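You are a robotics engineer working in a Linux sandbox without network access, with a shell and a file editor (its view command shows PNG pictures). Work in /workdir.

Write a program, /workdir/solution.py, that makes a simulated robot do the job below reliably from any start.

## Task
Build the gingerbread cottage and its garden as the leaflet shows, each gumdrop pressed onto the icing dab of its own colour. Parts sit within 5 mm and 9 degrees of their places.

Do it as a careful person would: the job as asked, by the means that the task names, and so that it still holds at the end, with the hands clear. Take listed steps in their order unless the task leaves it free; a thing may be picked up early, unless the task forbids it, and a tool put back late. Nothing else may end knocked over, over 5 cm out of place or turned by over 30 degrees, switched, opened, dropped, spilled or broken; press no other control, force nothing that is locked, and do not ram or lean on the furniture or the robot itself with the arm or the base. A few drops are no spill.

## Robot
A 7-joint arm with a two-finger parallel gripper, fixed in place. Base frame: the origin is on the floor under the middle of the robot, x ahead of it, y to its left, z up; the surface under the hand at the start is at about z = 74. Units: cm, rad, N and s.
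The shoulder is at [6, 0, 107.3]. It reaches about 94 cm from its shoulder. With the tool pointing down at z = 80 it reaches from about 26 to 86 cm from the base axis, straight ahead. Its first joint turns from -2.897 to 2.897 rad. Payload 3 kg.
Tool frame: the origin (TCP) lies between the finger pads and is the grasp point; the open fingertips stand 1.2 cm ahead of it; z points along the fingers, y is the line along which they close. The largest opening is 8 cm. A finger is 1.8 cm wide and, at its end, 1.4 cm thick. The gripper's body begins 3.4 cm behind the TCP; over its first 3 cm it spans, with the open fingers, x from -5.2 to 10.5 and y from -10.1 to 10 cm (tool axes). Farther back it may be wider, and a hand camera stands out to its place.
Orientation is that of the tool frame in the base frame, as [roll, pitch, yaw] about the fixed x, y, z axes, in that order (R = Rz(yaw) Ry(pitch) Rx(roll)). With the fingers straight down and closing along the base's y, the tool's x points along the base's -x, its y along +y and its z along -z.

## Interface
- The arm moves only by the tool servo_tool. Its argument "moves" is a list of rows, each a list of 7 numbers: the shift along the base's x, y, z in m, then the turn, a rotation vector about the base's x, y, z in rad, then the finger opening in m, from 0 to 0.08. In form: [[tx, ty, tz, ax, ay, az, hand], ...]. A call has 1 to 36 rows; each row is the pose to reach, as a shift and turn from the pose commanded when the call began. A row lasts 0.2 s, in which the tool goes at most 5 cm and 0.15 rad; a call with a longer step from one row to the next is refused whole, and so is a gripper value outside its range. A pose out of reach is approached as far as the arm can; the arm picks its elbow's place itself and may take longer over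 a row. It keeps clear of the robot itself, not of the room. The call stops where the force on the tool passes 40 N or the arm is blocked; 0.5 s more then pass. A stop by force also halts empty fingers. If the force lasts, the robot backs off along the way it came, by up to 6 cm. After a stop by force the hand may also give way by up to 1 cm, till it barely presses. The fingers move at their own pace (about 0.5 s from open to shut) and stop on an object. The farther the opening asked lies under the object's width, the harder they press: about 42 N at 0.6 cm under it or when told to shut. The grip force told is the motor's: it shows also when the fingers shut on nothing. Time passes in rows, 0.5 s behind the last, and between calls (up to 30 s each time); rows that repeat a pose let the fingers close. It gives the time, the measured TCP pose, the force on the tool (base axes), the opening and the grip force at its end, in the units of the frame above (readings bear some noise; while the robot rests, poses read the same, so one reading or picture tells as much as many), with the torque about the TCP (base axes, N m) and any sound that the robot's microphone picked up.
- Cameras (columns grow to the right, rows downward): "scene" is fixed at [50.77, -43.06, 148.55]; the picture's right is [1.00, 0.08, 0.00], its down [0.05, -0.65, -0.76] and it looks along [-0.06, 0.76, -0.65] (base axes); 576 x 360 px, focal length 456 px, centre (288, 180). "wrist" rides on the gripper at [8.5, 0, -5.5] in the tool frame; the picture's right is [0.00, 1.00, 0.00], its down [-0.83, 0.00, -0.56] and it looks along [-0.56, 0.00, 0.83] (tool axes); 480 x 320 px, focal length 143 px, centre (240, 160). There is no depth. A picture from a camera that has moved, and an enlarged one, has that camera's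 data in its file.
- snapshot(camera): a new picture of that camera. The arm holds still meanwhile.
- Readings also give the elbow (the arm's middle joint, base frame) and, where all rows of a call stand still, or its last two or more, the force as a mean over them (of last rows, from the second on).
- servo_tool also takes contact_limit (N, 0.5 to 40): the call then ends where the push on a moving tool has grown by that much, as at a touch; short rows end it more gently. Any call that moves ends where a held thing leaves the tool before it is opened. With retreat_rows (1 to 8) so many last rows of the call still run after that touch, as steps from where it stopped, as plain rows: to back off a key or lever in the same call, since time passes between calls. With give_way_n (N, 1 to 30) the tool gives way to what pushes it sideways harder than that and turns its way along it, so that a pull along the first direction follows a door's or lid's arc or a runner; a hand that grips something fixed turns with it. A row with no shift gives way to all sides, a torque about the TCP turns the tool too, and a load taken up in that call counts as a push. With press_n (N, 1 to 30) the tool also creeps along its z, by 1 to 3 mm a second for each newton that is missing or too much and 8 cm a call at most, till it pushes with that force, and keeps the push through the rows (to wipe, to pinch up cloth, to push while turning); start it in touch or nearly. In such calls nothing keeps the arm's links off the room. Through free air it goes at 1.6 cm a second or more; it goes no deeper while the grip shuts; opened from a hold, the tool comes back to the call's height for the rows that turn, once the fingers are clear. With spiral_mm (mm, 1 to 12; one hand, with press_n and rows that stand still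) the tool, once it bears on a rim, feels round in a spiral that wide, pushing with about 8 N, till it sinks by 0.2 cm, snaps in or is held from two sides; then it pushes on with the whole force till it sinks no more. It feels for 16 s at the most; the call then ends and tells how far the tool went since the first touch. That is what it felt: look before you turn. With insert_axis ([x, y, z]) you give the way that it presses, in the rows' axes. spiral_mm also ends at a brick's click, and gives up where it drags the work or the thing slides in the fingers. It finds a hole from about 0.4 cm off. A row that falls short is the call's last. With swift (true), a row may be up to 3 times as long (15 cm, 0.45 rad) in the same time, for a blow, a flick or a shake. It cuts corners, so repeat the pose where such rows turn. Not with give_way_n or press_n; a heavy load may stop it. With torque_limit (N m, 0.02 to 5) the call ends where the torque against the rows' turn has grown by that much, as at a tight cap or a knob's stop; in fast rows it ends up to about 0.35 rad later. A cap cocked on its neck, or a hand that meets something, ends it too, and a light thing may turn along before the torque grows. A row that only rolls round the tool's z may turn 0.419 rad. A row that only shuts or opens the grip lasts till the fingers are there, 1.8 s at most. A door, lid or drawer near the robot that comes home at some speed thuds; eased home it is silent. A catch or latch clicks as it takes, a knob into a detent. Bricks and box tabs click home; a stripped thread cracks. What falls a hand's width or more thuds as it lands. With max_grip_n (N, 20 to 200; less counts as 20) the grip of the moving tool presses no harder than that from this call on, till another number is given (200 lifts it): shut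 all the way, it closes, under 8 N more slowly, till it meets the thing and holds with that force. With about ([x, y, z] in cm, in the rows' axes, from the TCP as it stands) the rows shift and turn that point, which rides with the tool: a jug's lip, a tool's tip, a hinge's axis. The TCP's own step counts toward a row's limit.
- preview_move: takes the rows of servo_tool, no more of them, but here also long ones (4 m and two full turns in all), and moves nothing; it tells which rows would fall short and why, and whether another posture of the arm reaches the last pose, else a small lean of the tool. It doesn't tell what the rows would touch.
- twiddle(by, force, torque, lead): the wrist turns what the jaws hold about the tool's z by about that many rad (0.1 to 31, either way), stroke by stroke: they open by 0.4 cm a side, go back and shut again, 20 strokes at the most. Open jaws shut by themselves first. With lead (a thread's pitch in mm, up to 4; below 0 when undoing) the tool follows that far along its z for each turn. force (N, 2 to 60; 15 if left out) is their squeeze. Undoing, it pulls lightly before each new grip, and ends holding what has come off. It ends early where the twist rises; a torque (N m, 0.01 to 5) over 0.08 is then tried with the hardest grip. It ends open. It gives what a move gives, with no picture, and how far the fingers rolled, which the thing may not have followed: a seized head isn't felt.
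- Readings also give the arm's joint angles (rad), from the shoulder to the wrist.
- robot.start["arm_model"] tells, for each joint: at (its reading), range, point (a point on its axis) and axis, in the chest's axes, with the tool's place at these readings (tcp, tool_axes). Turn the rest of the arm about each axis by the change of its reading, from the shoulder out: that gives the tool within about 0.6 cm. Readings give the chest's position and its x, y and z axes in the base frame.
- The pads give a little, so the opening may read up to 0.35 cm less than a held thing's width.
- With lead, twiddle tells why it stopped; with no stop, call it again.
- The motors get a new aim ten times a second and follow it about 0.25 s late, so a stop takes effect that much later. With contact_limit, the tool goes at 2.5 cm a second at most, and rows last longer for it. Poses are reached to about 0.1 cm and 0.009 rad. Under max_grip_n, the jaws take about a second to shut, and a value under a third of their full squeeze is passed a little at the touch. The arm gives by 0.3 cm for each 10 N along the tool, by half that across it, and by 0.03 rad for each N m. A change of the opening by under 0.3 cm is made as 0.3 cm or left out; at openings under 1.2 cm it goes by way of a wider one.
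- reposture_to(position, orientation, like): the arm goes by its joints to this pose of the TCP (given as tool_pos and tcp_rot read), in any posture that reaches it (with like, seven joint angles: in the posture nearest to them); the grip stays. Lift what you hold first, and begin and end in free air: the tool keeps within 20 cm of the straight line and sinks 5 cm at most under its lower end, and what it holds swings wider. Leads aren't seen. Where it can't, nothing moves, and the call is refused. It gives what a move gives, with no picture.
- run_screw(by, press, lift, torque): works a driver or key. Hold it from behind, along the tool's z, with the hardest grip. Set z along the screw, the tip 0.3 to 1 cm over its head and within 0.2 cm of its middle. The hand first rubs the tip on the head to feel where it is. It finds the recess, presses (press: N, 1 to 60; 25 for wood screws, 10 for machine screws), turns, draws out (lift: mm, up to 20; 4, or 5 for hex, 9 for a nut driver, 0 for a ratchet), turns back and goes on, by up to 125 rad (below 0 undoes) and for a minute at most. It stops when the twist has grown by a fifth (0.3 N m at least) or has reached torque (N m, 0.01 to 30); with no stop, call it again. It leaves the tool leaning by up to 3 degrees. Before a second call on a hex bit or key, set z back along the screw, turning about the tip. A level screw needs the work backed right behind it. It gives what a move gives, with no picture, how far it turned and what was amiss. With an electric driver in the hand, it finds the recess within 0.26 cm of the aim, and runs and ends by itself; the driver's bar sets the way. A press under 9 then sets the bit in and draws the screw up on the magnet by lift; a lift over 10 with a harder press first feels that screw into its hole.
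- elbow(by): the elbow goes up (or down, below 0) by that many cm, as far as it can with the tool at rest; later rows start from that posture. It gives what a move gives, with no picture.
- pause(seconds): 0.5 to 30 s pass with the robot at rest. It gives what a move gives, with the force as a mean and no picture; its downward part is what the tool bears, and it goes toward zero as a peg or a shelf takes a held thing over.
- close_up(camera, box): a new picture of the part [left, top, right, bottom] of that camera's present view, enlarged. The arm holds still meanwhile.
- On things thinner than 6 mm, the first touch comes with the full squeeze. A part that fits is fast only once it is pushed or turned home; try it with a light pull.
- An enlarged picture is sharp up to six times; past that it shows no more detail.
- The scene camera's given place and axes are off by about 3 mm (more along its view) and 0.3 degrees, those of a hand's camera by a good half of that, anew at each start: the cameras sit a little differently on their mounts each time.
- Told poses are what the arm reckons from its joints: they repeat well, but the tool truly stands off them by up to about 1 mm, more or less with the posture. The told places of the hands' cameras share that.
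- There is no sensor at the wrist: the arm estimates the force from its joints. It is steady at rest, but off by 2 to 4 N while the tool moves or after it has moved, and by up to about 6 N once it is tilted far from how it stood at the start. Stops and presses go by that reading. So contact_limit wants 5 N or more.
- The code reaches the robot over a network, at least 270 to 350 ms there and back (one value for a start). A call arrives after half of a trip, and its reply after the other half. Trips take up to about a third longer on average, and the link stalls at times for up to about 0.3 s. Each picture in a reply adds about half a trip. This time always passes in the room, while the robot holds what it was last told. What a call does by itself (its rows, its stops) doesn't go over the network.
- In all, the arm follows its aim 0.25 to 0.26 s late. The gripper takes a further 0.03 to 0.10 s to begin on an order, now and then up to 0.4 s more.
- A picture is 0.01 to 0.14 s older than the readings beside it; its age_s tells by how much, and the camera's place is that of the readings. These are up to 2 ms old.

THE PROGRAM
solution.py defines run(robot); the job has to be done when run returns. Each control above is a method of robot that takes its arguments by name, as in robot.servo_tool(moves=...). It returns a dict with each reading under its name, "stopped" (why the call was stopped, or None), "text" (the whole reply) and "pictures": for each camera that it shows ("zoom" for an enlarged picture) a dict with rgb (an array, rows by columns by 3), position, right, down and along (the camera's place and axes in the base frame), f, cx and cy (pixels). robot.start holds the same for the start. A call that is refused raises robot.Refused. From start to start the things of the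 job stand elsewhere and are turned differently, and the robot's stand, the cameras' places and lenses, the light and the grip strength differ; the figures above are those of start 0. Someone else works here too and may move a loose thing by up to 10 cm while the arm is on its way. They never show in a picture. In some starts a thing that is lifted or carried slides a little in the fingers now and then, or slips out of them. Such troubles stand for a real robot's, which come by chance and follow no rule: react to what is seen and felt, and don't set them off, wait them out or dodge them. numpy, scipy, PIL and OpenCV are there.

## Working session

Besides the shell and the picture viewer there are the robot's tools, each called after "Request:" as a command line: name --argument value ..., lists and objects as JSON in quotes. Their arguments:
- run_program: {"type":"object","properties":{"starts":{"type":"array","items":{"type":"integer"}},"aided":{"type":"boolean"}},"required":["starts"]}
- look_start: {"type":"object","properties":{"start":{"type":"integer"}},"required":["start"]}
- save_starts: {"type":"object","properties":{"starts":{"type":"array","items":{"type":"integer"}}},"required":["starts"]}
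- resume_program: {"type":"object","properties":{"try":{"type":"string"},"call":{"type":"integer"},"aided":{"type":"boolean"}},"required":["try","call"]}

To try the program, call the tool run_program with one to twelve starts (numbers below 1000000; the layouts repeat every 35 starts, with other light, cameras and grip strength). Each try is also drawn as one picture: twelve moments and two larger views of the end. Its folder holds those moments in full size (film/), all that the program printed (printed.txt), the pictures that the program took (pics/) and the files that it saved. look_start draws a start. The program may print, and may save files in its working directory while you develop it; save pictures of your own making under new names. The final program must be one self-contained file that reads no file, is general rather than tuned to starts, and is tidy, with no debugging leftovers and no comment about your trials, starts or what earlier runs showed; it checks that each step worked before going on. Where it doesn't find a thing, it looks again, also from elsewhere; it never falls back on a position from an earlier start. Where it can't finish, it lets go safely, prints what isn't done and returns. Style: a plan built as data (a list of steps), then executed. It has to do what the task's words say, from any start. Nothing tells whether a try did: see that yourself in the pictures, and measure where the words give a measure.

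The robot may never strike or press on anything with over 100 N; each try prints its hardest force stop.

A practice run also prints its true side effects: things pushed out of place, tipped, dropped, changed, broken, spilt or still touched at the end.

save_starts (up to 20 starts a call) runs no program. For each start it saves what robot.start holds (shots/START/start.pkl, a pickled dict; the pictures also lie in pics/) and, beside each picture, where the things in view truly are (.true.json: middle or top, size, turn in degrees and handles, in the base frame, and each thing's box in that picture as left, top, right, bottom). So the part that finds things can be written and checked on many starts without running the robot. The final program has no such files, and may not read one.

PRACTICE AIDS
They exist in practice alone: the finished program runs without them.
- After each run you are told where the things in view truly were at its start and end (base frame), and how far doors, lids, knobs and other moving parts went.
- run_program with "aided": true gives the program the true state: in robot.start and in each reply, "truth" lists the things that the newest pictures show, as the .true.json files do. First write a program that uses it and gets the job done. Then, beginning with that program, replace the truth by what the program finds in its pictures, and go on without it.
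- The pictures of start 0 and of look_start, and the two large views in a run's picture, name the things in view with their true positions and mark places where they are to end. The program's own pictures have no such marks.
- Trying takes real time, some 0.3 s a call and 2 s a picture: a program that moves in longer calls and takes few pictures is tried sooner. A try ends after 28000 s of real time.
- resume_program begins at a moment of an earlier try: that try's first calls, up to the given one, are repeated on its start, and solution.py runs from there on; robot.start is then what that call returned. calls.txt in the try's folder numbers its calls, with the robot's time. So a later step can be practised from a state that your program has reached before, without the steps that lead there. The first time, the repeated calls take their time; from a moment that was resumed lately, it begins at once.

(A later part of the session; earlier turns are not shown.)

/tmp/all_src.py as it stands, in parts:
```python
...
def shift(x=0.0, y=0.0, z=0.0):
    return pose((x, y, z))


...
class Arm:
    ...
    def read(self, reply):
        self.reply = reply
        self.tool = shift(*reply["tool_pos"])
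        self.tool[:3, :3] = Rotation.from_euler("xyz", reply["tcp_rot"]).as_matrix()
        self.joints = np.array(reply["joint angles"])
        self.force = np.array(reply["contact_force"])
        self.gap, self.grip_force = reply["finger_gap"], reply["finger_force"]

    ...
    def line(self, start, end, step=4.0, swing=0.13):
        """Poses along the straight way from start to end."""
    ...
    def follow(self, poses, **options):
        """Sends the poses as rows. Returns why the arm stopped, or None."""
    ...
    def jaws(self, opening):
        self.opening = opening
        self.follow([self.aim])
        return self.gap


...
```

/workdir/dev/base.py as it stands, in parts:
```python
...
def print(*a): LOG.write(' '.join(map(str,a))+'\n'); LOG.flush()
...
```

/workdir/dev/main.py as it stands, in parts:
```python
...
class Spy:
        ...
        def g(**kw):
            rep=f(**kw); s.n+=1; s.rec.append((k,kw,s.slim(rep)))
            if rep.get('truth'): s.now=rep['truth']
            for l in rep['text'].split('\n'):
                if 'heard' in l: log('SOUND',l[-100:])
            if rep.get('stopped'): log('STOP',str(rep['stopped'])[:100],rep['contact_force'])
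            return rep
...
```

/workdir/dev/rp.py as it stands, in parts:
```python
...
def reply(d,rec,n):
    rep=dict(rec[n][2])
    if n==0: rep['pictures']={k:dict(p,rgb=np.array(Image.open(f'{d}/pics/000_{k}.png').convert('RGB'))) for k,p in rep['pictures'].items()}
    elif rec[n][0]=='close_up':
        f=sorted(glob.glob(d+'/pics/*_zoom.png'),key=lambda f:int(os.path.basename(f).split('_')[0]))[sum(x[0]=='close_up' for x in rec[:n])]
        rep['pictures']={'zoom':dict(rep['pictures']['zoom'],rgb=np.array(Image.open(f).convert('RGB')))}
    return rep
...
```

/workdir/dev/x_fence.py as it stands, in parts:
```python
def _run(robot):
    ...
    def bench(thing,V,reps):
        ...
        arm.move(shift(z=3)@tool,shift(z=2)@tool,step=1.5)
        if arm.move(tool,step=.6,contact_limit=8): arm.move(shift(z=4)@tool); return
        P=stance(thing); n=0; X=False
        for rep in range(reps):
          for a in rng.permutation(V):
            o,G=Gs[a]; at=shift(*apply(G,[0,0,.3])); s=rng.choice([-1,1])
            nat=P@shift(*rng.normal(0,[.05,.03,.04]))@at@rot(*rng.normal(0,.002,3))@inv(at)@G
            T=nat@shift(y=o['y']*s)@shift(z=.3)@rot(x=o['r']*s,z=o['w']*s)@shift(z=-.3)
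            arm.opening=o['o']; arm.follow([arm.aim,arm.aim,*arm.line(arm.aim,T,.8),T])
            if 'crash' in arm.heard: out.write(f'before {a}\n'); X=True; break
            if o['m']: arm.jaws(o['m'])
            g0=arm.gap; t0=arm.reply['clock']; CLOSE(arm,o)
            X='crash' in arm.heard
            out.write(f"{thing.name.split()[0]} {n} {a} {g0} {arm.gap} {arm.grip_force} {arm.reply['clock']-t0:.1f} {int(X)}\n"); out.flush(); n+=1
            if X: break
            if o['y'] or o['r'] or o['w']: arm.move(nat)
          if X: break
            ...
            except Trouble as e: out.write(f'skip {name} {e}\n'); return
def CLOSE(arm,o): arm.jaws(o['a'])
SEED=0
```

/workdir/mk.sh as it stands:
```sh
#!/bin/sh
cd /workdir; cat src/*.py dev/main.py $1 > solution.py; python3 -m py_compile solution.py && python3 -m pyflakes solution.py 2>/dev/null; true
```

```bash
cd /workdir && cat runs/106*/stat.txt | sed 's/0\././g; s/000000*[0-9]*//g; s/999999*[0-9]*//g'; ./mk.sh
```

```text
1.0 .4: .99>.41/1.0 .99>.41/1.3 .99>.41/1.3 .99>.41/1.1
1.0 .43: .99>.41/1.3 .99>.41/1.3 .99>.41/1.0 .99>.41/1.0
1.0 .46: .99>.41/1.3 .99>.41/1.2 .99>.41/1.3 .99>.41/1.2
1.0 .48: .99>.41/1.3 .99>.41/1.3 .99>.41/1.0 .99>.41/1.0
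1.0 .5: .99>.41/1.3 .99>.41/1.7 .99>.46/1.2 .99>.41/1.2
1.0 .52: .99>.46/1.4 .99>.41/1.2 .99>.61/1.4 .99>.61/1.5
1.0 .54: .99>.61/1.5 .99>.61/1.2 .99>.58/1.5 .99>.61/1.2
1.0 .56: .99>.67/1.5 .99>.61/1.2 .99>.61/1.5 .99>.67/1.5
1.0 .58: .99>.58/1.5 .99>.61/1.5 .99>.61/1.4 .99>.61/1.4
1.1 .4: 1.10>.41/1.2 1.10>.41/1.3 1.10>.41/1.2 1.10>.41/1.2
1.1 .43: 1.10>.41/1.2 1.10>.41/1.2 1.10>.41/1.2 1.10>.41/1.2
1.1 .46: 1.10>.41/1.3 1.10>.41/1.5 1.10>.41/1.3 1.10>.41/1.3
1.1 .48: 1.10>.41/1.2 1.10>.41/1.0 1.10>.41/1.2 1.10>.41/1.2
1.1 .5: 1.10>.41/1.3 1.10>.41/1.2 1.10>.41/1.2 1.10>.41/1.2
1.1 .52: 1.10>.61/1.2 1.10>.61/1.2 1.10>.61/1.2 1.10>.61/1.3
1.1 .54: 1.10>.61/1.3 1.10>.61/1.2 1.10>.61/1.2 1.10>.61/1.2
1.1 .56: 1.10>.61/1.2 1.10>.61/1.3 1.10>.61/1.0 1.10>.61/1.2
1.1 .58: 1.10>.61/1.0 1.10>.61/1.1 1.10>.61/1.0 1.10>.61/1.2
1.2 .4: 1.19>.41/1.2 1.19>.41/1.3 1.19>.41/1.1 1.19>.41/1.2
1.2 .43: 1.19>.41/1.5 1.19>.41/1.0 1.19>.41/1.3 1.19>.41/1.6
1.2 .46: 1.19>.41/1.0 1.19>.41/1.2 1.19>.41/1.3 1.19>.41/1.2
1.2 .48: 1.19>.41/1.2 1.19>.41/1.3 1.19>.41/1.2 1.19>.41/1.3
1.2 .5: 1.19>.41/1.2 1.19>.41/1.2 1.19>.41/1.2 1.19>.41/1.3
1.2 .52: 1.19>.61/1.0 1.19>.61/1.1 1.19>.61/1.2 1.19>.61/1.3
1.2 .54: 1.19>.61/1.2 1.19>.61/1.3 1.19>.61/1.2 1.19>.61/1.0
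1.2 .56: 1.19>.61/1.3 1.19>.61/1.2 1.19>.61/1.0 1.19>.61/1.0
1.2 .58: 1.19>.61/1.2 1.19>.61/1.1 1.19>.61/1.0 1.19>.61/1.3
1.3 .4: 1.30>.41/1.3 1.30>.41/1.3 1.30>.41/1.3 1.30>.41/1.3
1.3 .43: 1.30>.41/1.0 1.30>.41/1.2 1.30>.41/1.2 1.30>.41/1.2
1.3 .46: 1.30>.41/1.2 1.30>.41/1.3 1.30>.41/1.4 1.30>.41/1.2
1.3 .48: 1.30>.41/1.2 1.30>.41/1.2 1.30>.41/1.2 1.30>.41/1.0
1.3 .5: 1.30>.41/1.2 1.30>.41/1.1 1.30>.41/1.3 1.30>.41/1.2
1.3 .52: 1.30>.61/1.2 1.30>.61/1.3 1.30>.61/1.0 1.30>.61/1.2
1.3 .54: 1.30>.61/1.2 1.30>.61/1.3 1.30>.61/1.3 1.30>.61/1.4
1.3 .56: 1.30>.61/1.2 1.30>.61/1.3 1.30>.61/1.3 1.30>.61/1.2
1.3 .58: 1.30>.61/1.0 1.30>.61/1.2 1.30>.61/1.3 1.30>.61/1.2
1.4 .4: 1.39>.41/1.2 1.39>.41/1.3 1.39>.41/1.2 1.39>.41/1.2
1.4 .43: 1.39>.41/1.0 1.39>.41/1.2 1.39>.41/1.2 1.39>.41/1.2
1.4 .46: 1.39>.41/1.3 1.39>.41/1.2 1.39>.41/1.3 1.39>.41/1.2
1.4 .48: 1.39>.41/1.0 1.39>.41/1.2 1.39>.41/1.3 1.39>.41/1.0
1.4 .5: 1.39>.41/1.2 1.39>.41/1.2 1.39>.41/1.2 1.39>.41/1.3
1.4 .52: 1.39>.61/1.0 1.39>.61/1.2 1.39>.61/1.2 1.39>.61/1.0
1.4 .54: 1.39>.61/1.3 1.39>.61/1.2 1.39>.61/1.2 1.39>.61/1.3
1.4 .56: 1.39>.61/1.0 1.39>.61/1.3 1.39>.61/1.2 1.39>.61/1.4
1.4 .58: 1.39>.61/1.2 1.39>.61/1.2 1.39>.61/1.3 1.39>.61/1.3
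1.5 .4: 1.51>.41/1.2 1.51>.41/1.2 1.51>.41/1.3 1.51>.41/1.0
1.5 .43: 1.51>.41/1.2 1.51>.41/1.2 1.51>.41/1.3 1.51>.41/1.2
1.5 .46: 1.51>.41/1.2 1.51>.41/1.2 1.51>.41/1.2 1.51>.41/1.2
1.5 .48: 1.51>.41/1.0 1.51>.41/1.2 1.51>.41/1.2 1.51>.41/1.2
1.5 .5: 1.51>.41/1.2 1.51>.41/1.3 1.51>.41/1.3 1.51>.41/1.3
1.5 .52: 1.51>.61/1.2 1.51>.61/1.2 1.51>.61/1.3 1.51>.61/1.1
1.5 .54: 1.51>.61/1.2 1.51>.61/1.0 1.51>.61/1.2 1.51>.61/1.0
1.5 .56: 1.51>.61/1.3 1.51>.61/1.3 1.51>.61/1.2 1.51>.61/1.2
1.5 .58: 1.51>.61/1.3 1.51>.61/1.1 1.51>.61/1.2 1.51>.61/1.2
1.7 .4: 1.71>.41/1.2 1.71>.41/1.2 1.71>.41/1.3 1.71>.41/1.3
1.7 .43: 1.71>.41/1.3 1.71>.41/1.2 1.71>.41/1.3 1.71>.41/1.2
1.7 .46: 1.71>.41/1.2 1.71>.41/1.3 1.71>.41/1.2 1.71>.41/1.3
1.7 .48: 1.71>.41/1.2 1.71>.41/1.3 1.71>.41/1.3 1.71>.41/1.3
1.7 .5: 1.71>.41/1.2 1.71>.41/1.2 1.71>.41/1.3 1.71>.41/1.3
1.7 .52: 1.71>.61/1.2 1.71>.61/1.2 1.71>.61/1.3 1.71>.61/1.2
1.7 .54: 1.71>.61/1.2 1.71>.61/1.2 1.71>.61/1.2 1.71>.61/1.2
1.7 .56: 1.71>.61/1.1 1.71>.61/1.2 1.71>.61/1.3 1.71>.61/1.3
1.7 .58: 1.71>.61/1.3 1.71>.61/1.1 1.71>.61/1.2 1.71>.61/1.2
from open (1.48, 1.5) (.96, 1.2) (.55, 1.5)
8>7.9 (7.95, 1.4) (7.95, 1.0) (1.54, 1.5) (1.04, 1.2)
8>7.5 (7.97, 1.5) (7.48, 1.1) (1.48, 1.4) (.96, 1.2)
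8>7.85 (7.97, 1.5) (7.97, 1.0) (1.51, 1.5) (.99, 1.0)
8>5.05 (8.0, 1.4) (4.99, 1.7) (1.51, 1.1) (.99, 1.2)
8>3.33 (8.0, 1.4) (3.28, 1.5) (1.48, 1.2) (.96, 1.1)
8>2.0 (8.0, 1.4) (1.97, 1.5) (1.48, 1.0) (.93, 1.2)
8>2.05 (8.0, 1.3) (2.09, 1.5) (1.48, 1.0) (.96, 1.2)
8>2.14 (7.97, 1.5) (2.17, 1.4) (1.48, 1.2) (.96, 1.0)
8>2.26 (8.0, 1.4) (2.23, 1.5) (1.54, 1.1) (1.04, 1.2)
8>1.74 (8.0, 1.5) (1.77, 1.4) (1.48, 1.5) (.96, 1.2)
```

```bash
cd /workdir && cat > solution.py <<'E'
def run(robot):
    out=open('stat.txt','w'); t=[0]
    def j(*os,dz=0):
        a=robot.servo_tool(moves=[[0,0,dz*(k%2),0,0,0,o/100] for k,o in enumerate(os,1)]); d=a['clock']-t[0]; t[0]=a['clock']; return a['finger_gap']
    for seq in ([2.5],[3.3],[4.0],[5.0],[6.0],[7.0],[7.5],[8.0],[1.5,1.0,1.1],[1.5,1.0,.9],[1.5,1.0,1.15],[1.5,1.0,.56],[1.5,1.0,.6],[1.1,1.0],[1.1,.95],[1.5,1.6],[1.5,1.7],[1.5,1.3],
                [(2.0,1.5)],[(3.0,1.5)],[(8.0,1.5)],[(1.5,0,1.5)],[.2],[.3],[.4],[.5],[.6],[.7],[1.5,.2],[1.5,.25],[1.5,.1]):
        out.write(f'\n{seq}:')
        for k in range(5):
            j(0); g=[j(*o,dz=.001) if isinstance(o,tuple) else j(o) for o in seq]; out.write(f' {g[-1]:.2f}>{j(1.5):.2f}>{j(1.0):.2f}')
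    out.close()
E
```

```text
(no output)
```

Request:
run_program --starts '[176]' --aided true

```text
start 176: the program ran to its end; ended at 889 s after 710 calls; force stops 0; side effects: none; picture: runs/107_start176/film.png
truly, at the start (base frame, cm): iced cake board middle [43.9, 35.8, 75.1], turned -44.0 degrees; gingerbread side wall middle [25.5, 57.0, 78.2], turned 28.0 degrees; doorway gable middle [21.9, 63.7, 79.7], turned 28.0 degrees; gingerbread roof panel middle [14.3, 45.2, 75.0], turned 66.0 degrees; gingerbread fence middle [63.3, 28.0, 76.9], turned 40.0 degrees; gingerbread side wall middle [27.3, 53.7, 78.2], turned 28.0 degrees; window gable middle [23.7, 60.3, 79.7], turned 28.0 degrees; gingerbread roof panel middle [6.8, 67.4, 75.0], turned 138.0 degrees; gingerbread fence middle [65.6, 25.3, 76.9], turned 40.0 degrees; forked tree half middle [72.6, 17.0, 78.8], turned 40.0 degrees; pointed tree half middle [70.3, 19.8, 79.1], turned 40.0 degrees; red gingerbread door middle [67.9, 22.5, 77.3], turned 40.0 degrees; wafer roll middle [87.9, 15.0, 74.7], turned 24.0 degrees; red gumdrop middle [38.1, 14.2, 75.0], turned 81.0 degrees; yellow gumdrop middle [50.2, 8.4, 75.5], turned 123.0 degrees; green gumdrop middle [67.8, 9.4, 75.0], turned 149.0 degrees
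truly, at the end (base frame, cm): iced cake board middle [43.9, 35.8, 75.1], turned -44.0 degrees; gingerbread side wall middle [25.5, 57.0, 78.2], turned 28.0 degrees; doorway gable middle [21.9, 63.7, 79.7], turned 28.0 degrees; gingerbread roof panel middle [14.3, 45.2, 75.0], turned 66.0 degrees; gingerbread fence middle [63.3, 28.0, 76.9], turned 40.0 degrees; gingerbread side wall middle [27.3, 53.7, 78.2], turned 28.0 degrees; window gable middle [23.7, 60.3, 79.7], turned 28.0 degrees; gingerbread roof panel middle [6.8, 67.4, 75.0], turned 138.0 degrees; gingerbread fence middle [65.6, 25.3, 76.9], turned 40.0 degrees; forked tree half middle [72.6, 17.0, 78.8], turned 40.0 degrees; pointed tree half middle [70.3, 19.8, 79.1], turned 40.0 degrees; red gingerbread door middle [67.9, 22.5, 77.3], turned 40.0 degrees; wafer roll middle [87.9, 15.0, 74.7], turned 24.0 degrees; red gumdrop middle [38.1, 14.2, 75.0], turned 81.0 degrees; yellow gumdrop middle [50.2, 8.4, 75.5], turned 123.0 degrees; green gumdrop middle [67.8, 9.4, 75.0], turned 149.0 degrees
```

```bash
cd /workdir && cat runs/107*/stat.txt | sed 's/\b0\././g'; ./mk.sh
```

```text
[2.5]: 2.49>1.51>.99 2.49>1.51>.99 2.49>1.51>.99 2.49>1.51>.99 2.49>1.51>.99
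[3.3]: 3.31>1.51>.99 3.31>1.51>.99 3.31>1.51>.99 3.31>1.51>.99 3.31>1.51>.99
[4.0]: 4.00>1.51>.99 4.00>1.51>.99 4.00>1.51>.99 4.00>1.51>.99 4.00>1.51>.99
[5.0]: 4.96>1.48>.96 5.02>1.51>1.01 4.96>1.48>.96 5.02>1.51>1.01 4.99>1.48>.96
[6.0]: 6.00>1.51>1.01 6.03>1.48>.99 6.00>1.51>1.01 6.03>1.51>.99 6.00>1.48>.93
[7.0]: 7.02>1.48>.99 7.02>1.51>1.01 7.02>1.51>.99 6.99>1.48>.99 7.02>1.51>.99
[7.5]: 7.51>1.51>1.01 7.48>1.48>.96 7.51>1.48>.96 7.48>1.48>.96 7.51>1.51>.99
[8.0]: 8.00>1.48>.96 8.00>1.48>.96 8.00>1.54>1.04 7.95>1.54>1.04 8.00>1.45>.93
[1.5, 1.0, 1.1]: 1.10>1.51>.99 1.10>1.51>.99 1.10>1.51>.99 1.10>1.51>.99 1.10>1.51>.99
[1.5, 1.0, .9]: .99>1.51>.99 .99>1.51>.99 .99>1.51>.99 .99>1.51>.99 .99>1.51>.99
[1.5, 1.0, 1.15]: .99>1.51>.99 .99>1.51>.99 .99>1.51>.99 .99>1.51>.99 .99>1.51>.99
[1.5, 1.0, .56]: .67>1.45>.90 .67>1.45>.90 .61>1.51>.99 .61>1.51>1.01 .61>1.51>1.01
[1.5, 1.0, .6]: .61>1.51>1.01 .61>1.51>1.01 .61>1.51>1.01 .61>1.51>1.01 .61>1.51>.99
[1.1, 1.0]: 1.01>1.51>1.01 .99>1.48>.96 .99>1.51>.99 .99>1.51>.99 .99>1.51>.99
[1.1, .95]: .99>1.48>.96 .99>1.51>.99 .99>1.48>.96 .99>1.51>.99 .87>1.45>.90
[1.5, 1.6]: 1.51>1.51>.99 1.51>1.51>.99 1.51>1.51>.99 1.51>1.51>.99 1.51>1.51>.99
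[1.5, 1.7]: 1.80>1.51>.99 1.80>1.51>.99 1.80>1.51>.99 1.80>1.51>.99 1.80>1.51>.99
[1.5, 1.3]: 1.19>1.51>.99 1.19>1.51>.99 1.19>1.51>.99 1.19>1.51>.99 1.19>1.51>.99
[(2.0, 1.5)]: 1.51>1.51>.99 1.51>1.51>.99 1.51>1.51>.99 1.51>1.51>.99 1.51>1.51>.99
[(3.0, 1.5)]: 1.51>1.51>.99 1.51>1.51>.99 1.51>1.51>.99 1.51>1.51>.99 1.51>1.51>.99
[(8.0, 1.5)]: 1.48>1.48>.96 1.48>1.48>.99 1.45>1.45>.93 1.48>1.48>.96 1.48>1.48>.96
[(1.5, 0, 1.5)]: 1.51>1.51>.99 1.51>1.51>.99 1.51>1.51>.99 1.51>1.51>.99 1.51>1.51>1.01
[.2]: .20>1.51>.99 .20>1.51>.99 .20>1.51>.99 .20>1.51>.99 .20>1.51>.99
[.3]: .20>1.51>.99 .20>1.51>.99 .20>1.51>.99 .20>1.51>.99 .20>1.51>.99
[.4]: .41>1.51>.99 .41>1.51>.99 .41>1.51>.99 .41>1.51>.99 .41>1.51>.99
[.5]: .41>1.51>.99 .41>1.51>.99 .41>1.51>.99 .41>1.51>.99 .41>1.51>.99
[.6]: .61>1.51>.99 .61>1.51>.99 .61>1.51>.99 .61>1.51>.99 .61>1.51>.99
[.7]: .61>1.51>.99 .61>1.51>.99 .61>1.51>.99 .61>1.51>.99 .61>1.51>.99
[1.5, .2]: .20>1.51>.99 .20>1.51>.99 .20>1.51>.99 .20>1.51>.99 .20>1.51>.99
[1.5, .25]: .20>1.51>.99 .20>1.51>.99 .20>1.51>.99 .20>1.51>.99 .20>1.51>.99
[1.5, .1]: .00>1.51>.99 .00>1.51>.99 .00>1.51>.99 .00>1.51>.99 .00>1.51>.99
```

```bash
cd /workdir && python3 - <<'E'
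s=open('dev/x_fence.py').read()
s=s.replace("""            arm.opening=o['o']; arm.follow(""","""            if o['k']:
                arm.opening=1.5; arm.follow([arm.aim,arm.aim,*arm.line(arm.aim,shift(z=6)@T,2.0)])
                for _ in range(25):
                    arm.jaws(8.0)
                    if arm.jaws(1.5)>1.5 and 1.025<arm.jaws(1.0)<1.1: break
                arm.opening=1.5; arm.follow([arm.aim,*arm.line(arm.aim,shift(z=2)@T,2.0),*arm.line(shift(z=2)@T,T,.6)])
            arm.opening=o['o']; arm.follow(""")
open('dev/x_fence.py','w').write(s)
E
cat > /tmp/x.py <<'E'
REPS=12
VARIANTS={'fence':['x.75,z3,t.45,k1,a.46','x.75,z3,t.45,k1,a.5']}
E
./mk.sh "dev/x_fence.py /tmp/x.py"
```

```text
(no output)
```

Request:
run_program --starts '[174,176]' --aided true

```text
start 174: the program ran to its end; ended at 835 s after 550 calls; force stops 0; side effects: gb fence0 broken; gb fence1 broken; picture: runs/108_start174/film.png
truly, at the start (base frame, cm): iced cake board middle [39.9, 38.8, 75.1], turned -131.0 degrees; gingerbread side wall middle [29.7, 62.1, 78.2], turned 58.0 degrees; doorway gable middle [23.2, 66.1, 79.7], turned 58.0 degrees; gingerbread roof panel middle [14.5, 50.3, 75.0], turned -84.0 degrees; gingerbread fence middle [67.0, 32.0, 76.9], turned 52.0 degrees; gingerbread side wall middle [32.9, 60.1, 78.2], turned 58.0 degrees; window gable middle [26.5, 64.1, 79.7], turned 58.0 degrees; gingerbread roof panel middle [10.3, 75.9, 75.0], turned 150.0 degrees; gingerbread fence middle [69.8, 29.8, 76.9], turned 52.0 degrees; forked tree half middle [78.3, 23.2, 78.8], turned 52.0 degrees; pointed tree half middle [75.5, 25.4, 79.1], turned 52.0 degrees; red gingerbread door middle [72.6, 27.6, 77.3], turned 52.0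 degrees; wafer roll middle [72.1, 6.7, 74.7], turned -45.0 degrees; red gumdrop middle [63.1, 38.9, 75.0], turned 96.0 degrees; yellow gumdrop middle [49.1, 24.3, 75.2], turned 162.0 degrees; green gumdrop middle [52.6, 13.3, 75.0], turned 136.0 degrees
truly, at the end (base frame, cm): iced cake board middle [39.9, 38.8, 75.1], turned -131.0 degrees; gingerbread side wall middle [29.7, 62.1, 78.2], turned 58.0 degrees; doorway gable middle [23.2, 66.1, 79.7], turned 58.0 degrees; gingerbread roof panel middle [14.5, 50.3, 75.0], turned -84.0 degrees; gingerbread fence middle [145.0, -1877.4, -5997.9], turned 52.0 degrees; gingerbread side wall middle [32.9, 60.1, 78.2], turned 58.0 degrees; window gable middle [26.5, 64.1, 79.7], turned 58.0 degrees; gingerbread roof panel middle [10.3, 75.9, 75.0], turned 150.0 degrees; gingerbread fence middle [-137.9, -2160.2, -5997.9], turned 52.0 degrees; forked tree half middle [38.5, 36.9, 80.0], turned 53.0 degrees; pointed tree half middle [45.3, 44.7, 80.3], turned 50.0 degrees; wafer roll middle [72.1, 6.7, 74.7], turned -45.0 degrees; red gumdrop middle [63.1, 38.9, 75.0], turned 96.0 degrees; purple gumdrop middle [68.7, 11.4, 75.0], turned -22.0 degrees; narrow slotted block middle [72.7, 27.6, 75.0], turned -38.0 degrees; blue sweet tile middle [58.6, 20.3, 74.5], turned -45.0 degrees

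start 176: the program ran to its end; ended at 334 s after 187 calls; force stops 0; side effects: gb fence0 broken; gb fence1 broken; picture: runs/108_start176/film.png
truly, at the start (base frame, cm): iced cake board middle [43.9, 35.8, 75.1], turned -44.0 degrees; gingerbread side wall middle [25.5, 57.0, 78.2], turned 28.0 degrees; doorway gable middle [21.9, 63.7, 79.7], turned 28.0 degrees; gingerbread roof panel middle [14.3, 45.2, 75.0], turned 66.0 degrees; gingerbread fence middle [63.3, 28.0, 76.9], turned 40.0 degrees; gingerbread side wall middle [27.3, 53.7, 78.2], turned 28.0 degrees; window gable middle [23.7, 60.3, 79.7], turned 28.0 degrees; gingerbread roof panel middle [6.8, 67.4, 75.0], turned 138.0 degrees; gingerbread fence middle [65.6, 25.3, 76.9], turned 40.0 degrees; forked tree half middle [72.6, 17.0, 78.8], turned 40.0 degrees; pointed tree half middle [70.3, 19.8, 79.1], turned 40.0 degrees; red gingerbread door middle [67.9, 22.5, 77.3], turned 40.0 degrees; wafer roll middle [87.9, 15.0, 74.7], turned 24.0 degrees; red gumdrop middle [38.1, 14.2, 75.0], turned 81.0 degrees; yellow gumdrop middle [50.2, 8.4, 75.5], turned 123.0 degrees; green gumdrop middle [67.8, 9.4, 75.0], turned 149.0 degrees
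truly, at the end (base frame, cm): iced cake board middle [43.9, 35.8, 75.1], turned -44.0 degrees; gingerbread side wall middle [25.5, 57.0, 78.2], turned 28.0 degrees; doorway gable middle [21.9, 63.7, 79.7], turned 28.0 degrees; gingerbread roof panel middle [14.3, 45.2, 75.0], turned 66.0 degrees; gingerbread fence middle [145.3, -1884.4, -5997.9], turned 40.0 degrees; gingerbread side wall middle [27.3, 53.7, 78.2], turned 28.0 degrees; window gable middle [23.7, 60.3, 79.7], turned 28.0 degrees; gingerbread roof panel middle [6.8, 67.4, 75.0], turned 138.0 degrees; gingerbread fence middle [-137.4, -2167.3, -5997.9], turned 40.0 degrees; forked tree half middle [39.9, 37.7, 76.3], turned 33.0 degrees; pointed tree half middle [36.4, 46.2, 76.3], turned 17.0 degrees; red gingerbread door middle [49.6, 30.0, 78.5], turned 40.0 degrees; wafer roll middle [87.9, 15.0, 74.7], turned 24.0 degrees; green gumdrop middle [67.8, 9.4, 75.0], turned 149.0 degrees; purple gumdrop middle [29.7, 27.2, 75.0], turned -100.0 degrees; narrow slotted block middle [68.0, 22.5, 75.0], turned -50.0 degrees
```

```bash
cd /workdir && cat > dev/ls.sh <<'E'
for d in runs/$1*; do echo "== $d"; awk '{n=split($3,a,","); printf "%s %s>%s F%s t%s%s | ", a[n],$4,$5,$6,$7,($8==1?" XXX":""); if (NR%6==0) print ""}' $d/stat.txt | sed 's/\b0\././g' | head -${2:-12}; echo; done
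E
sh dev/ls.sh 108
```

```text
== runs/108_start174
a.46 1.02>.61 F7.9 t1.1 | a.5 .99>.61 F5.6 t1.5 | a.5 1.02>.61 F4.6 t1.1 | a.46 .96>.64 F20.6 t1.8 XXX | a.5 1.02>.61 F5.7 t1.3 | a.46 .99>.61 F8.4 t1.3 | 
a.5 1.06>.61 F3.7 t1.0 | a.46 1.06>.7 F20.3 t1.5 XXX | 
== runs/108_start176
a.46 1.04>.64 F24.3 t1.2 XXX | a.46 1.04>.61 F2.5 t1.3 | a.5 1.04>.61 F2.5 t1.3 | a.5 1.04>.61 F3.0 t1.0 | a.46 1.04>.61 F3.1 t1.2 | a.46 1.04>.72 F20.3 t2.0 XXX | 
```

```bash
cd /workdir && python3 - <<'E'
s=open('dev/x_fence.py').read()
s=s.replace("""                for _ in range(25):
""","""                if o['k']==2: arm.jaws(0)
                for _ in range(25*(o['k']==1)):
""").replace("k=0)","k=0,b=0,d=.1)")
s=s.replace("def CLOSE(arm,o): arm.jaws(o['a'])","""def CLOSE(arm,o):
    if not o['b']: return arm.jaws(o['a'])
    d=-o['d']/100
    arm.read(arm.robot.servo_tool(moves=[[0,0,d,0,0,0,o['a']/100],[0,0,d,0,0,0,o['b']/100]])); arm.opening=o['b']; arm.aim=shift(z=-o['d'])@arm.aim
    if 'crash' in arm.reply['text']: arm.heard+='crash'""")
open('dev/x_fence.py','w').write(s)
E
sed -i 's/n=split($3,a,","); printf "%s %s>%s F%s t%s%s | ", a\[n\]/n=split($3,a,"k.,"); printf "%s%s %s>%s F%s t%s%s | ", ($2==0?"\\n"$1": ":""),a[n]/' dev/ls.sh
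cat > /tmp/x.py <<'E'
REPS=4
SEQ=['a.39','a.39,b.49','a.43,b.49','a.42','a.48','a.46,b.54']
VARIANTS={'wall':['z6.35,k2,'+s for s in SEQ],'window gable':['z8.7,k2,'+s for s in SEQ],'doorway gable':['z8.7,k2,'+s for s in SEQ]}
E
./mk.sh "dev/x_fence.py /tmp/x.py"
```

```text
(no output)
```

Request:
run_program --starts '[176]' --aided true

```text
start 176: the program ran to its end; ended at 665 s after 383 calls; force stops 0; side effects: gb gable0 broken; gb gable1 broken; picture: runs/109_start176/film.png
truly, at the start (base frame, cm): iced cake board middle [43.9, 35.8, 75.1], turned -44.0 degrees; gingerbread side wall middle [25.5, 57.0, 78.2], turned 28.0 degrees; doorway gable middle [21.9, 63.7, 79.7], turned 28.0 degrees; gingerbread roof panel middle [14.3, 45.2, 75.0], turned 66.0 degrees; gingerbread fence middle [63.3, 28.0, 76.9], turned 40.0 degrees; gingerbread side wall middle [27.3, 53.7, 78.2], turned 28.0 degrees; window gable middle [23.7, 60.3, 79.7], turned 28.0 degrees; gingerbread roof panel middle [6.8, 67.4, 75.0], turned 138.0 degrees; gingerbread fence middle [65.6, 25.3, 76.9], turned 40.0 degrees; forked tree half middle [72.6, 17.0, 78.8], turned 40.0 degrees; pointed tree half middle [70.3, 19.8, 79.1], turned 40.0 degrees; red gingerbread door middle [67.9, 22.5, 77.3], turned 40.0 degrees; wafer roll middle [87.9, 15.0, 74.7], turned 24.0 degrees; red gumdrop middle [38.1, 14.2, 75.0], turned 81.0 degrees; yellow gumdrop middle [50.2, 8.4, 75.5], turned 123.0 degrees; green gumdrop middle [67.8, 9.4, 75.0], turned 149.0 degrees
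truly, at the end (base frame, cm): iced cake board middle [43.9, 35.8, 75.1], turned -44.0 degrees; gingerbread side wall middle [25.6, 57.0, 78.2], turned 29.0 degrees; doorway gable middle [286.7, -1743.0, -5995.1], turned 29.0 degrees; gingerbread roof panel middle [14.3, 45.2, 75.0], turned 66.0 degrees; gingerbread fence middle [63.3, 28.0, 76.9], turned 40.0 degrees; gingerbread side wall middle [27.4, 53.6, 78.2], turned 29.0 degrees; window gable middle [4.0, -2025.9, -5995.1], turned 29.0 degrees; gingerbread roof panel middle [6.8, 67.4, 75.0], turned 138.0 degrees; gingerbread fence middle [65.6, 25.3, 76.9], turned 40.0 degrees; forked tree half middle [72.6, 17.0, 78.8], turned 40.0 degrees; pointed tree half middle [70.3, 19.8, 79.1], turned 40.0 degrees; red gingerbread door middle [67.9, 22.5, 77.3], turned 40.0 degrees; wafer roll middle [87.9, 15.0, 74.7], turned 24.0 degrees; red gumdrop middle [38.1, 14.2, 75.0], turned 81.0 degrees; yellow gumdrop middle [50.2, 8.4, 75.5], turned 123.0 degrees; green gumdrop middle [67.8, 9.4, 75.0], turned 149.0 degrees
```

```bash
cd /workdir && cat > dev/st4.py <<'E'
import sys,glob,collections
S=collections.defaultdict(list)
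for r in sys.argv[1:]:
  for d in sorted(glob.glob(f'/workdir/runs/{r}*')):
    for w in (l.split() for l in open(d+'/stat.txt')):
        if len(w)!=8 or w[0]=='skip': print(d[-12:],' '.join(w)); continue
        S[w[2].split(',k')[-1]].append(w+[d[-3:]])
for k in sorted(S):
    v=S[k]; odd=[w for w in v if w[7]=='1' or not 2<float(w[5])<11]
    ok=[w for w in v if w not in odd]; t=sorted(float(w[6]) for w in ok) or [0]
    print(k,len(v),'t',t[0],t[len(t)//2],t[-1],'F',min([float(w[5]) for w in ok] or [0]),'odd:',*[f"{w[8]}{w[0][0]}{w[1]}:{w[3]}>{w[4]}/F{w[5]}/t{w[6]}{'X'*int(w[7])}" for w in odd])
E
python3 dev/st4.py 109
```

```text
2,a.39 10 t 1.0 1.2 1.3 F 4.2 odd:
2,a.39,b.49 9 t 1.2 1.2 1.3 F 4.0 odd:
2,a.42 8 t 1.0 1.2 1.3 F 4.2 odd:
2,a.43,b.49 8 t 1.2 1.2 1.3 F 3.8 odd:
2,a.46,b.54 10 t 1.2 1.2 1.5 F 4.1 odd: 176w3:0.99>0.61/F0.0/t1.7X 176d1:0.99>0.84/F18.0/t1.4X
2,a.48 9 t 1.1 1.2 1.3 F 4.3 odd:
```

```bash
cd /workdir && python3 - <<'E'
s=open('dev/x_fence.py').read()
s=s.replace("""    if not o['b']: return arm.jaws(o['a'])
""","""    if o['b']==9: arm.opening=o['a']; return arm.follow([shift(z=-o['d'])@arm.aim])
    if not o['b']: return arm.jaws(o['a'])
""")
open('dev/x_fence.py','w').write(s)
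E
cat > /tmp/x.py <<'E'
REPS=20
SEQ=['a.46','a.46,b9','a.40','a.40,b9','a.43']
VARIANTS={'wall':['z7.25,k0,'+s for s in SEQ],'fence':['x.75,z3,t.45,k0,'+s for s in ['a.40','a.43','a.43,b9']]}
E
./mk.sh "dev/x_fence.py /tmp/x.py"
```

```text
(no output)
```

Request:
run_program --starts '[176,173]' --aided true

```text
start 176: the program ran to its end; ended at 478 s after 277 calls; force stops 0; side effects: gb wall1 broken; gb tree0 broken; picture: runs/110_start176/film.png
truly, at the start (base frame, cm): iced cake board middle [43.9, 35.8, 75.1], turned -44.0 degrees; gingerbread side wall middle [25.5, 57.0, 78.2], turned 28.0 degrees; doorway gable middle [21.9, 63.7, 79.7], turned 28.0 degrees; gingerbread roof panel middle [14.3, 45.2, 75.0], turned 66.0 degrees; gingerbread fence middle [63.3, 28.0, 76.9], turned 40.0 degrees; gingerbread side wall middle [27.3, 53.7, 78.2], turned 28.0 degrees; window gable middle [23.7, 60.3, 79.7], turned 28.0 degrees; gingerbread roof panel middle [6.8, 67.4, 75.0], turned 138.0 degrees; gingerbread fence middle [65.6, 25.3, 76.9], turned 40.0 degrees; forked tree half middle [72.6, 17.0, 78.8], turned 40.0 degrees; pointed tree half middle [70.3, 19.8, 79.1], turned 40.0 degrees; red gingerbread door middle [67.9, 22.5, 77.3], turned 40.0 degrees; wafer roll middle [87.9, 15.0, 74.7], turned 24.0 degrees; red gumdrop middle [38.1, 14.2, 75.0], turned 81.0 degrees; yellow gumdrop middle [50.2, 8.4, 75.5], turned 123.0 degrees; green gumdrop middle [67.8, 9.4, 75.0], turned 149.0 degrees
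truly, at the end (base frame, cm): iced cake board middle [43.9, 35.8, 75.1], turned -44.0 degrees; gingerbread side wall middle [25.5, 57.0, 78.2], turned 29.0 degrees; doorway gable middle [21.9, 63.7, 79.7], turned 29.0 degrees; gingerbread roof panel middle [14.3, 45.2, 75.0], turned 66.0 degrees; gingerbread fence middle [63.3, 28.0, 76.9], turned 40.0 degrees; gingerbread side wall middle [74.6, -1955.1, -5996.6], turned 29.0 degrees; window gable middle [23.7, 60.3, 79.7], turned 29.0 degrees; gingerbread roof panel middle [6.8, 67.4, 75.0], turned 138.0 degrees; gingerbread fence middle [65.7, 25.2, 76.9], turned 40.0 degrees; forked tree half middle [-208.1, -2238.0, -5996.0], turned 39.0 degrees; pointed tree half middle [38.1, 41.3, 80.3], turned 40.0 degrees; red gingerbread door middle [68.0, 22.5, 77.3], turned 40.0 degrees; wafer roll middle [87.9, 15.0, 74.7], turned 24.0 degrees; red gumdrop middle [38.1, 14.2, 75.0], turned 81.0 degrees; yellow gumdrop middle [50.2, 8.4, 75.5], turned 123.0 degrees; green gumdrop middle [67.8, 9.4, 75.0], turned 149.0 degrees

start 173: the program ran to its end; ended at 546 s after 333 calls; force stops 0; side effects: gb wall0 broken; gb fence0 broken; gb wall1 broken; picture: runs/110_start173/film.png
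truly, at the start (base frame, cm): iced cake board middle [33.3, 48.0, 75.1], turned -45.0 degrees; gingerbread side wall middle [18.3, 72.5, 78.2], turned 35.0 degrees; doorway gable middle [13.9, 78.7, 79.7], turned 35.0 degrees; gingerbread roof panel middle [7.4, 59.2, 75.0], turned -180.0 degrees; gingerbread fence middle [52.2, 34.9, 76.9], turned 47.0 degrees; gingerbread side wall middle [20.5, 69.4, 78.2], turned 35.0 degrees; window gable middle [16.1, 75.6, 79.7], turned 35.0 degrees; gingerbread roof panel middle [-4.3, 71.4, 75.0], turned 53.0 degrees; gingerbread fence middle [54.8, 32.5, 76.9], turned 47.0 degrees; forked tree half middle [62.6, 25.0, 78.8], turned 47.0 degrees; pointed tree half middle [60.0, 27.5, 79.1], turned 47.0 degrees; red gingerbread door middle [57.4, 30.0, 77.3], turned 47.0 degrees; wafer roll middle [74.2, 27.8, 74.7], turned -107.0 degrees; red gumdrop middle [72.2, 19.1, 75.0], turned -156.0 degrees; yellow gumdrop middle [33.5, 19.5, 75.0], turned 76.0 degrees; green gumdrop middle [40.6, 29.8, 75.0], turned 139.0 degrees
truly, at the end (base frame, cm): iced cake board middle [33.3, 48.0, 75.1], turned -45.0 degrees; gingerbread side wall middle [346.8, -1661.6, -5996.6], turned 35.0 degrees; doorway gable middle [13.9, 78.7, 79.7], turned 35.0 degrees; gingerbread roof panel middle [7.4, 59.2, 75.0], turned -180.0 degrees; gingerbread fence middle [134.7, -1873.8, -5997.9], turned 46.0 degrees; gingerbread side wall middle [64.0, -1944.5, -5996.6], turned 35.0 degrees; window gable middle [16.1, 75.6, 79.7], turned 35.0 degrees; gingerbread roof panel middle [-4.3, 71.4, 75.0], turned 53.0 degrees; gingerbread fence middle [54.8, 32.5, 76.9], turned 46.0 degrees; forked tree half middle [32.0, 46.5, 80.0], turned 47.0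 degrees; pointed tree half middle [27.9, 53.8, 80.3], turned 47.0 degrees; red gingerbread door middle [39.1, 42.4, 78.6], turned 47.0 degrees; wafer roll middle [74.2, 27.8, 74.7], turned -107.0 degrees; red gumdrop middle [72.2, 19.1, 75.0], turned -156.0 degrees; green gumdrop middle [40.6, 29.8, 75.0], turned 139.0 degrees; purple gumdrop middle [20.7, 34.5, 75.0], turned -68.0 degrees
```

```bash
cd /workdir && cat > dev/st5.py <<'E'
import sys,glob,collections
S=collections.defaultdict(list)
for r in sys.argv[1:]:
  for d in sorted(glob.glob(f'/workdir/runs/{r}*')):
    for w in (l.split() for l in open(d+'/stat.txt')):
        if len(w)!=8 or w[0]=='skip': print(d[-12:],' '.join(w)); continue
        S[w[0],w[2].split(',k')[-1],w[3]].append(w)
for k in sorted(S):
    v=S[k]; F=[w for w in v if w[7]=='1' or float(w[5])>15]; ok=[float(w[5]) for w in v if w not in F]
    print(*k,'n',len(v),'soft F',min(ok or [0]),max(ok or [0]),'FULL',len(F),*[f"{w[4]}/{w[5]}/t{w[6]}{'X'*int(w[7])}" for w in F][:4])
E
python3 dev/st5.py 110
```

```text
110_start176 before z7.25,k0,a.40
110_start176 skip wall the big rack isn't in sight
110_start176 skip forked tree the fingers missed the forked tree
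fence 0,a.40 0.99 n 21 soft F 4.6 7.6 FULL 1 0.52/19.7/t1.4X
fence 0,a.43 0.99 n 21 soft F 4.2 5.2 FULL 0
fence 0,a.43,b9 0.99 n 21 soft F 4.1 5.2 FULL 0
wall 0,a.40 0.93 n 8 soft F 3.0 4.3 FULL 0
wall 0,a.40 0.96 n 4 soft F 5.2 5.7 FULL 0
wall 0,a.40 0.99 n 3 soft F 4.2 4.8 FULL 0
wall 0,a.40,b9 0.93 n 11 soft F 2.9 6.2 FULL 2 0.41/0.1/t1.5X 0.52/23.8/t1.6
wall 0,a.40,b9 0.96 n 4 soft F 3.1 5.5 FULL 0
wall 0,a.40,b9 0.99 n 2 soft F 3.6 4.8 FULL 0
wall 0,a.43 0.9 n 1 soft F 0 0 FULL 1 0.41/0.1/t1.2X
wall 0,a.43 0.93 n 10 soft F 2.7 4.5 FULL 0
wall 0,a.43 0.96 n 3 soft F 4.3 5.2 FULL 0
wall 0,a.43 1.04 n 2 soft F 4.0 4.6 FULL 0
wall 0,a.46 0.93 n 6 soft F 2.6 3.1 FULL 4 0.49/23.8/t1.6 0.49/23.3/t1.4 0.49/22.9/t1.7 0.49/23.9/t1.4
wall 0,a.46 0.96 n 5 soft F 3.4 4.8 FULL 3 0.49/24.3/t1.5 0.49/23.5/t1.5 0.49/23.8/t1.6
wall 0,a.46 0.99 n 3 soft F 4.0 4.3 FULL 0
wall 0,a.46 1.04 n 1 soft F 0 0 FULL 1 0.49/22.9/t1.1
wall 0,a.46,b9 0.93 n 11 soft F 2.6 3.6 FULL 2 0.49/23.7/t1.6 0.49/22.5/t1.5
wall 0,a.46,b9 0.99 n 4 soft F 4.2 4.8 FULL 0
```

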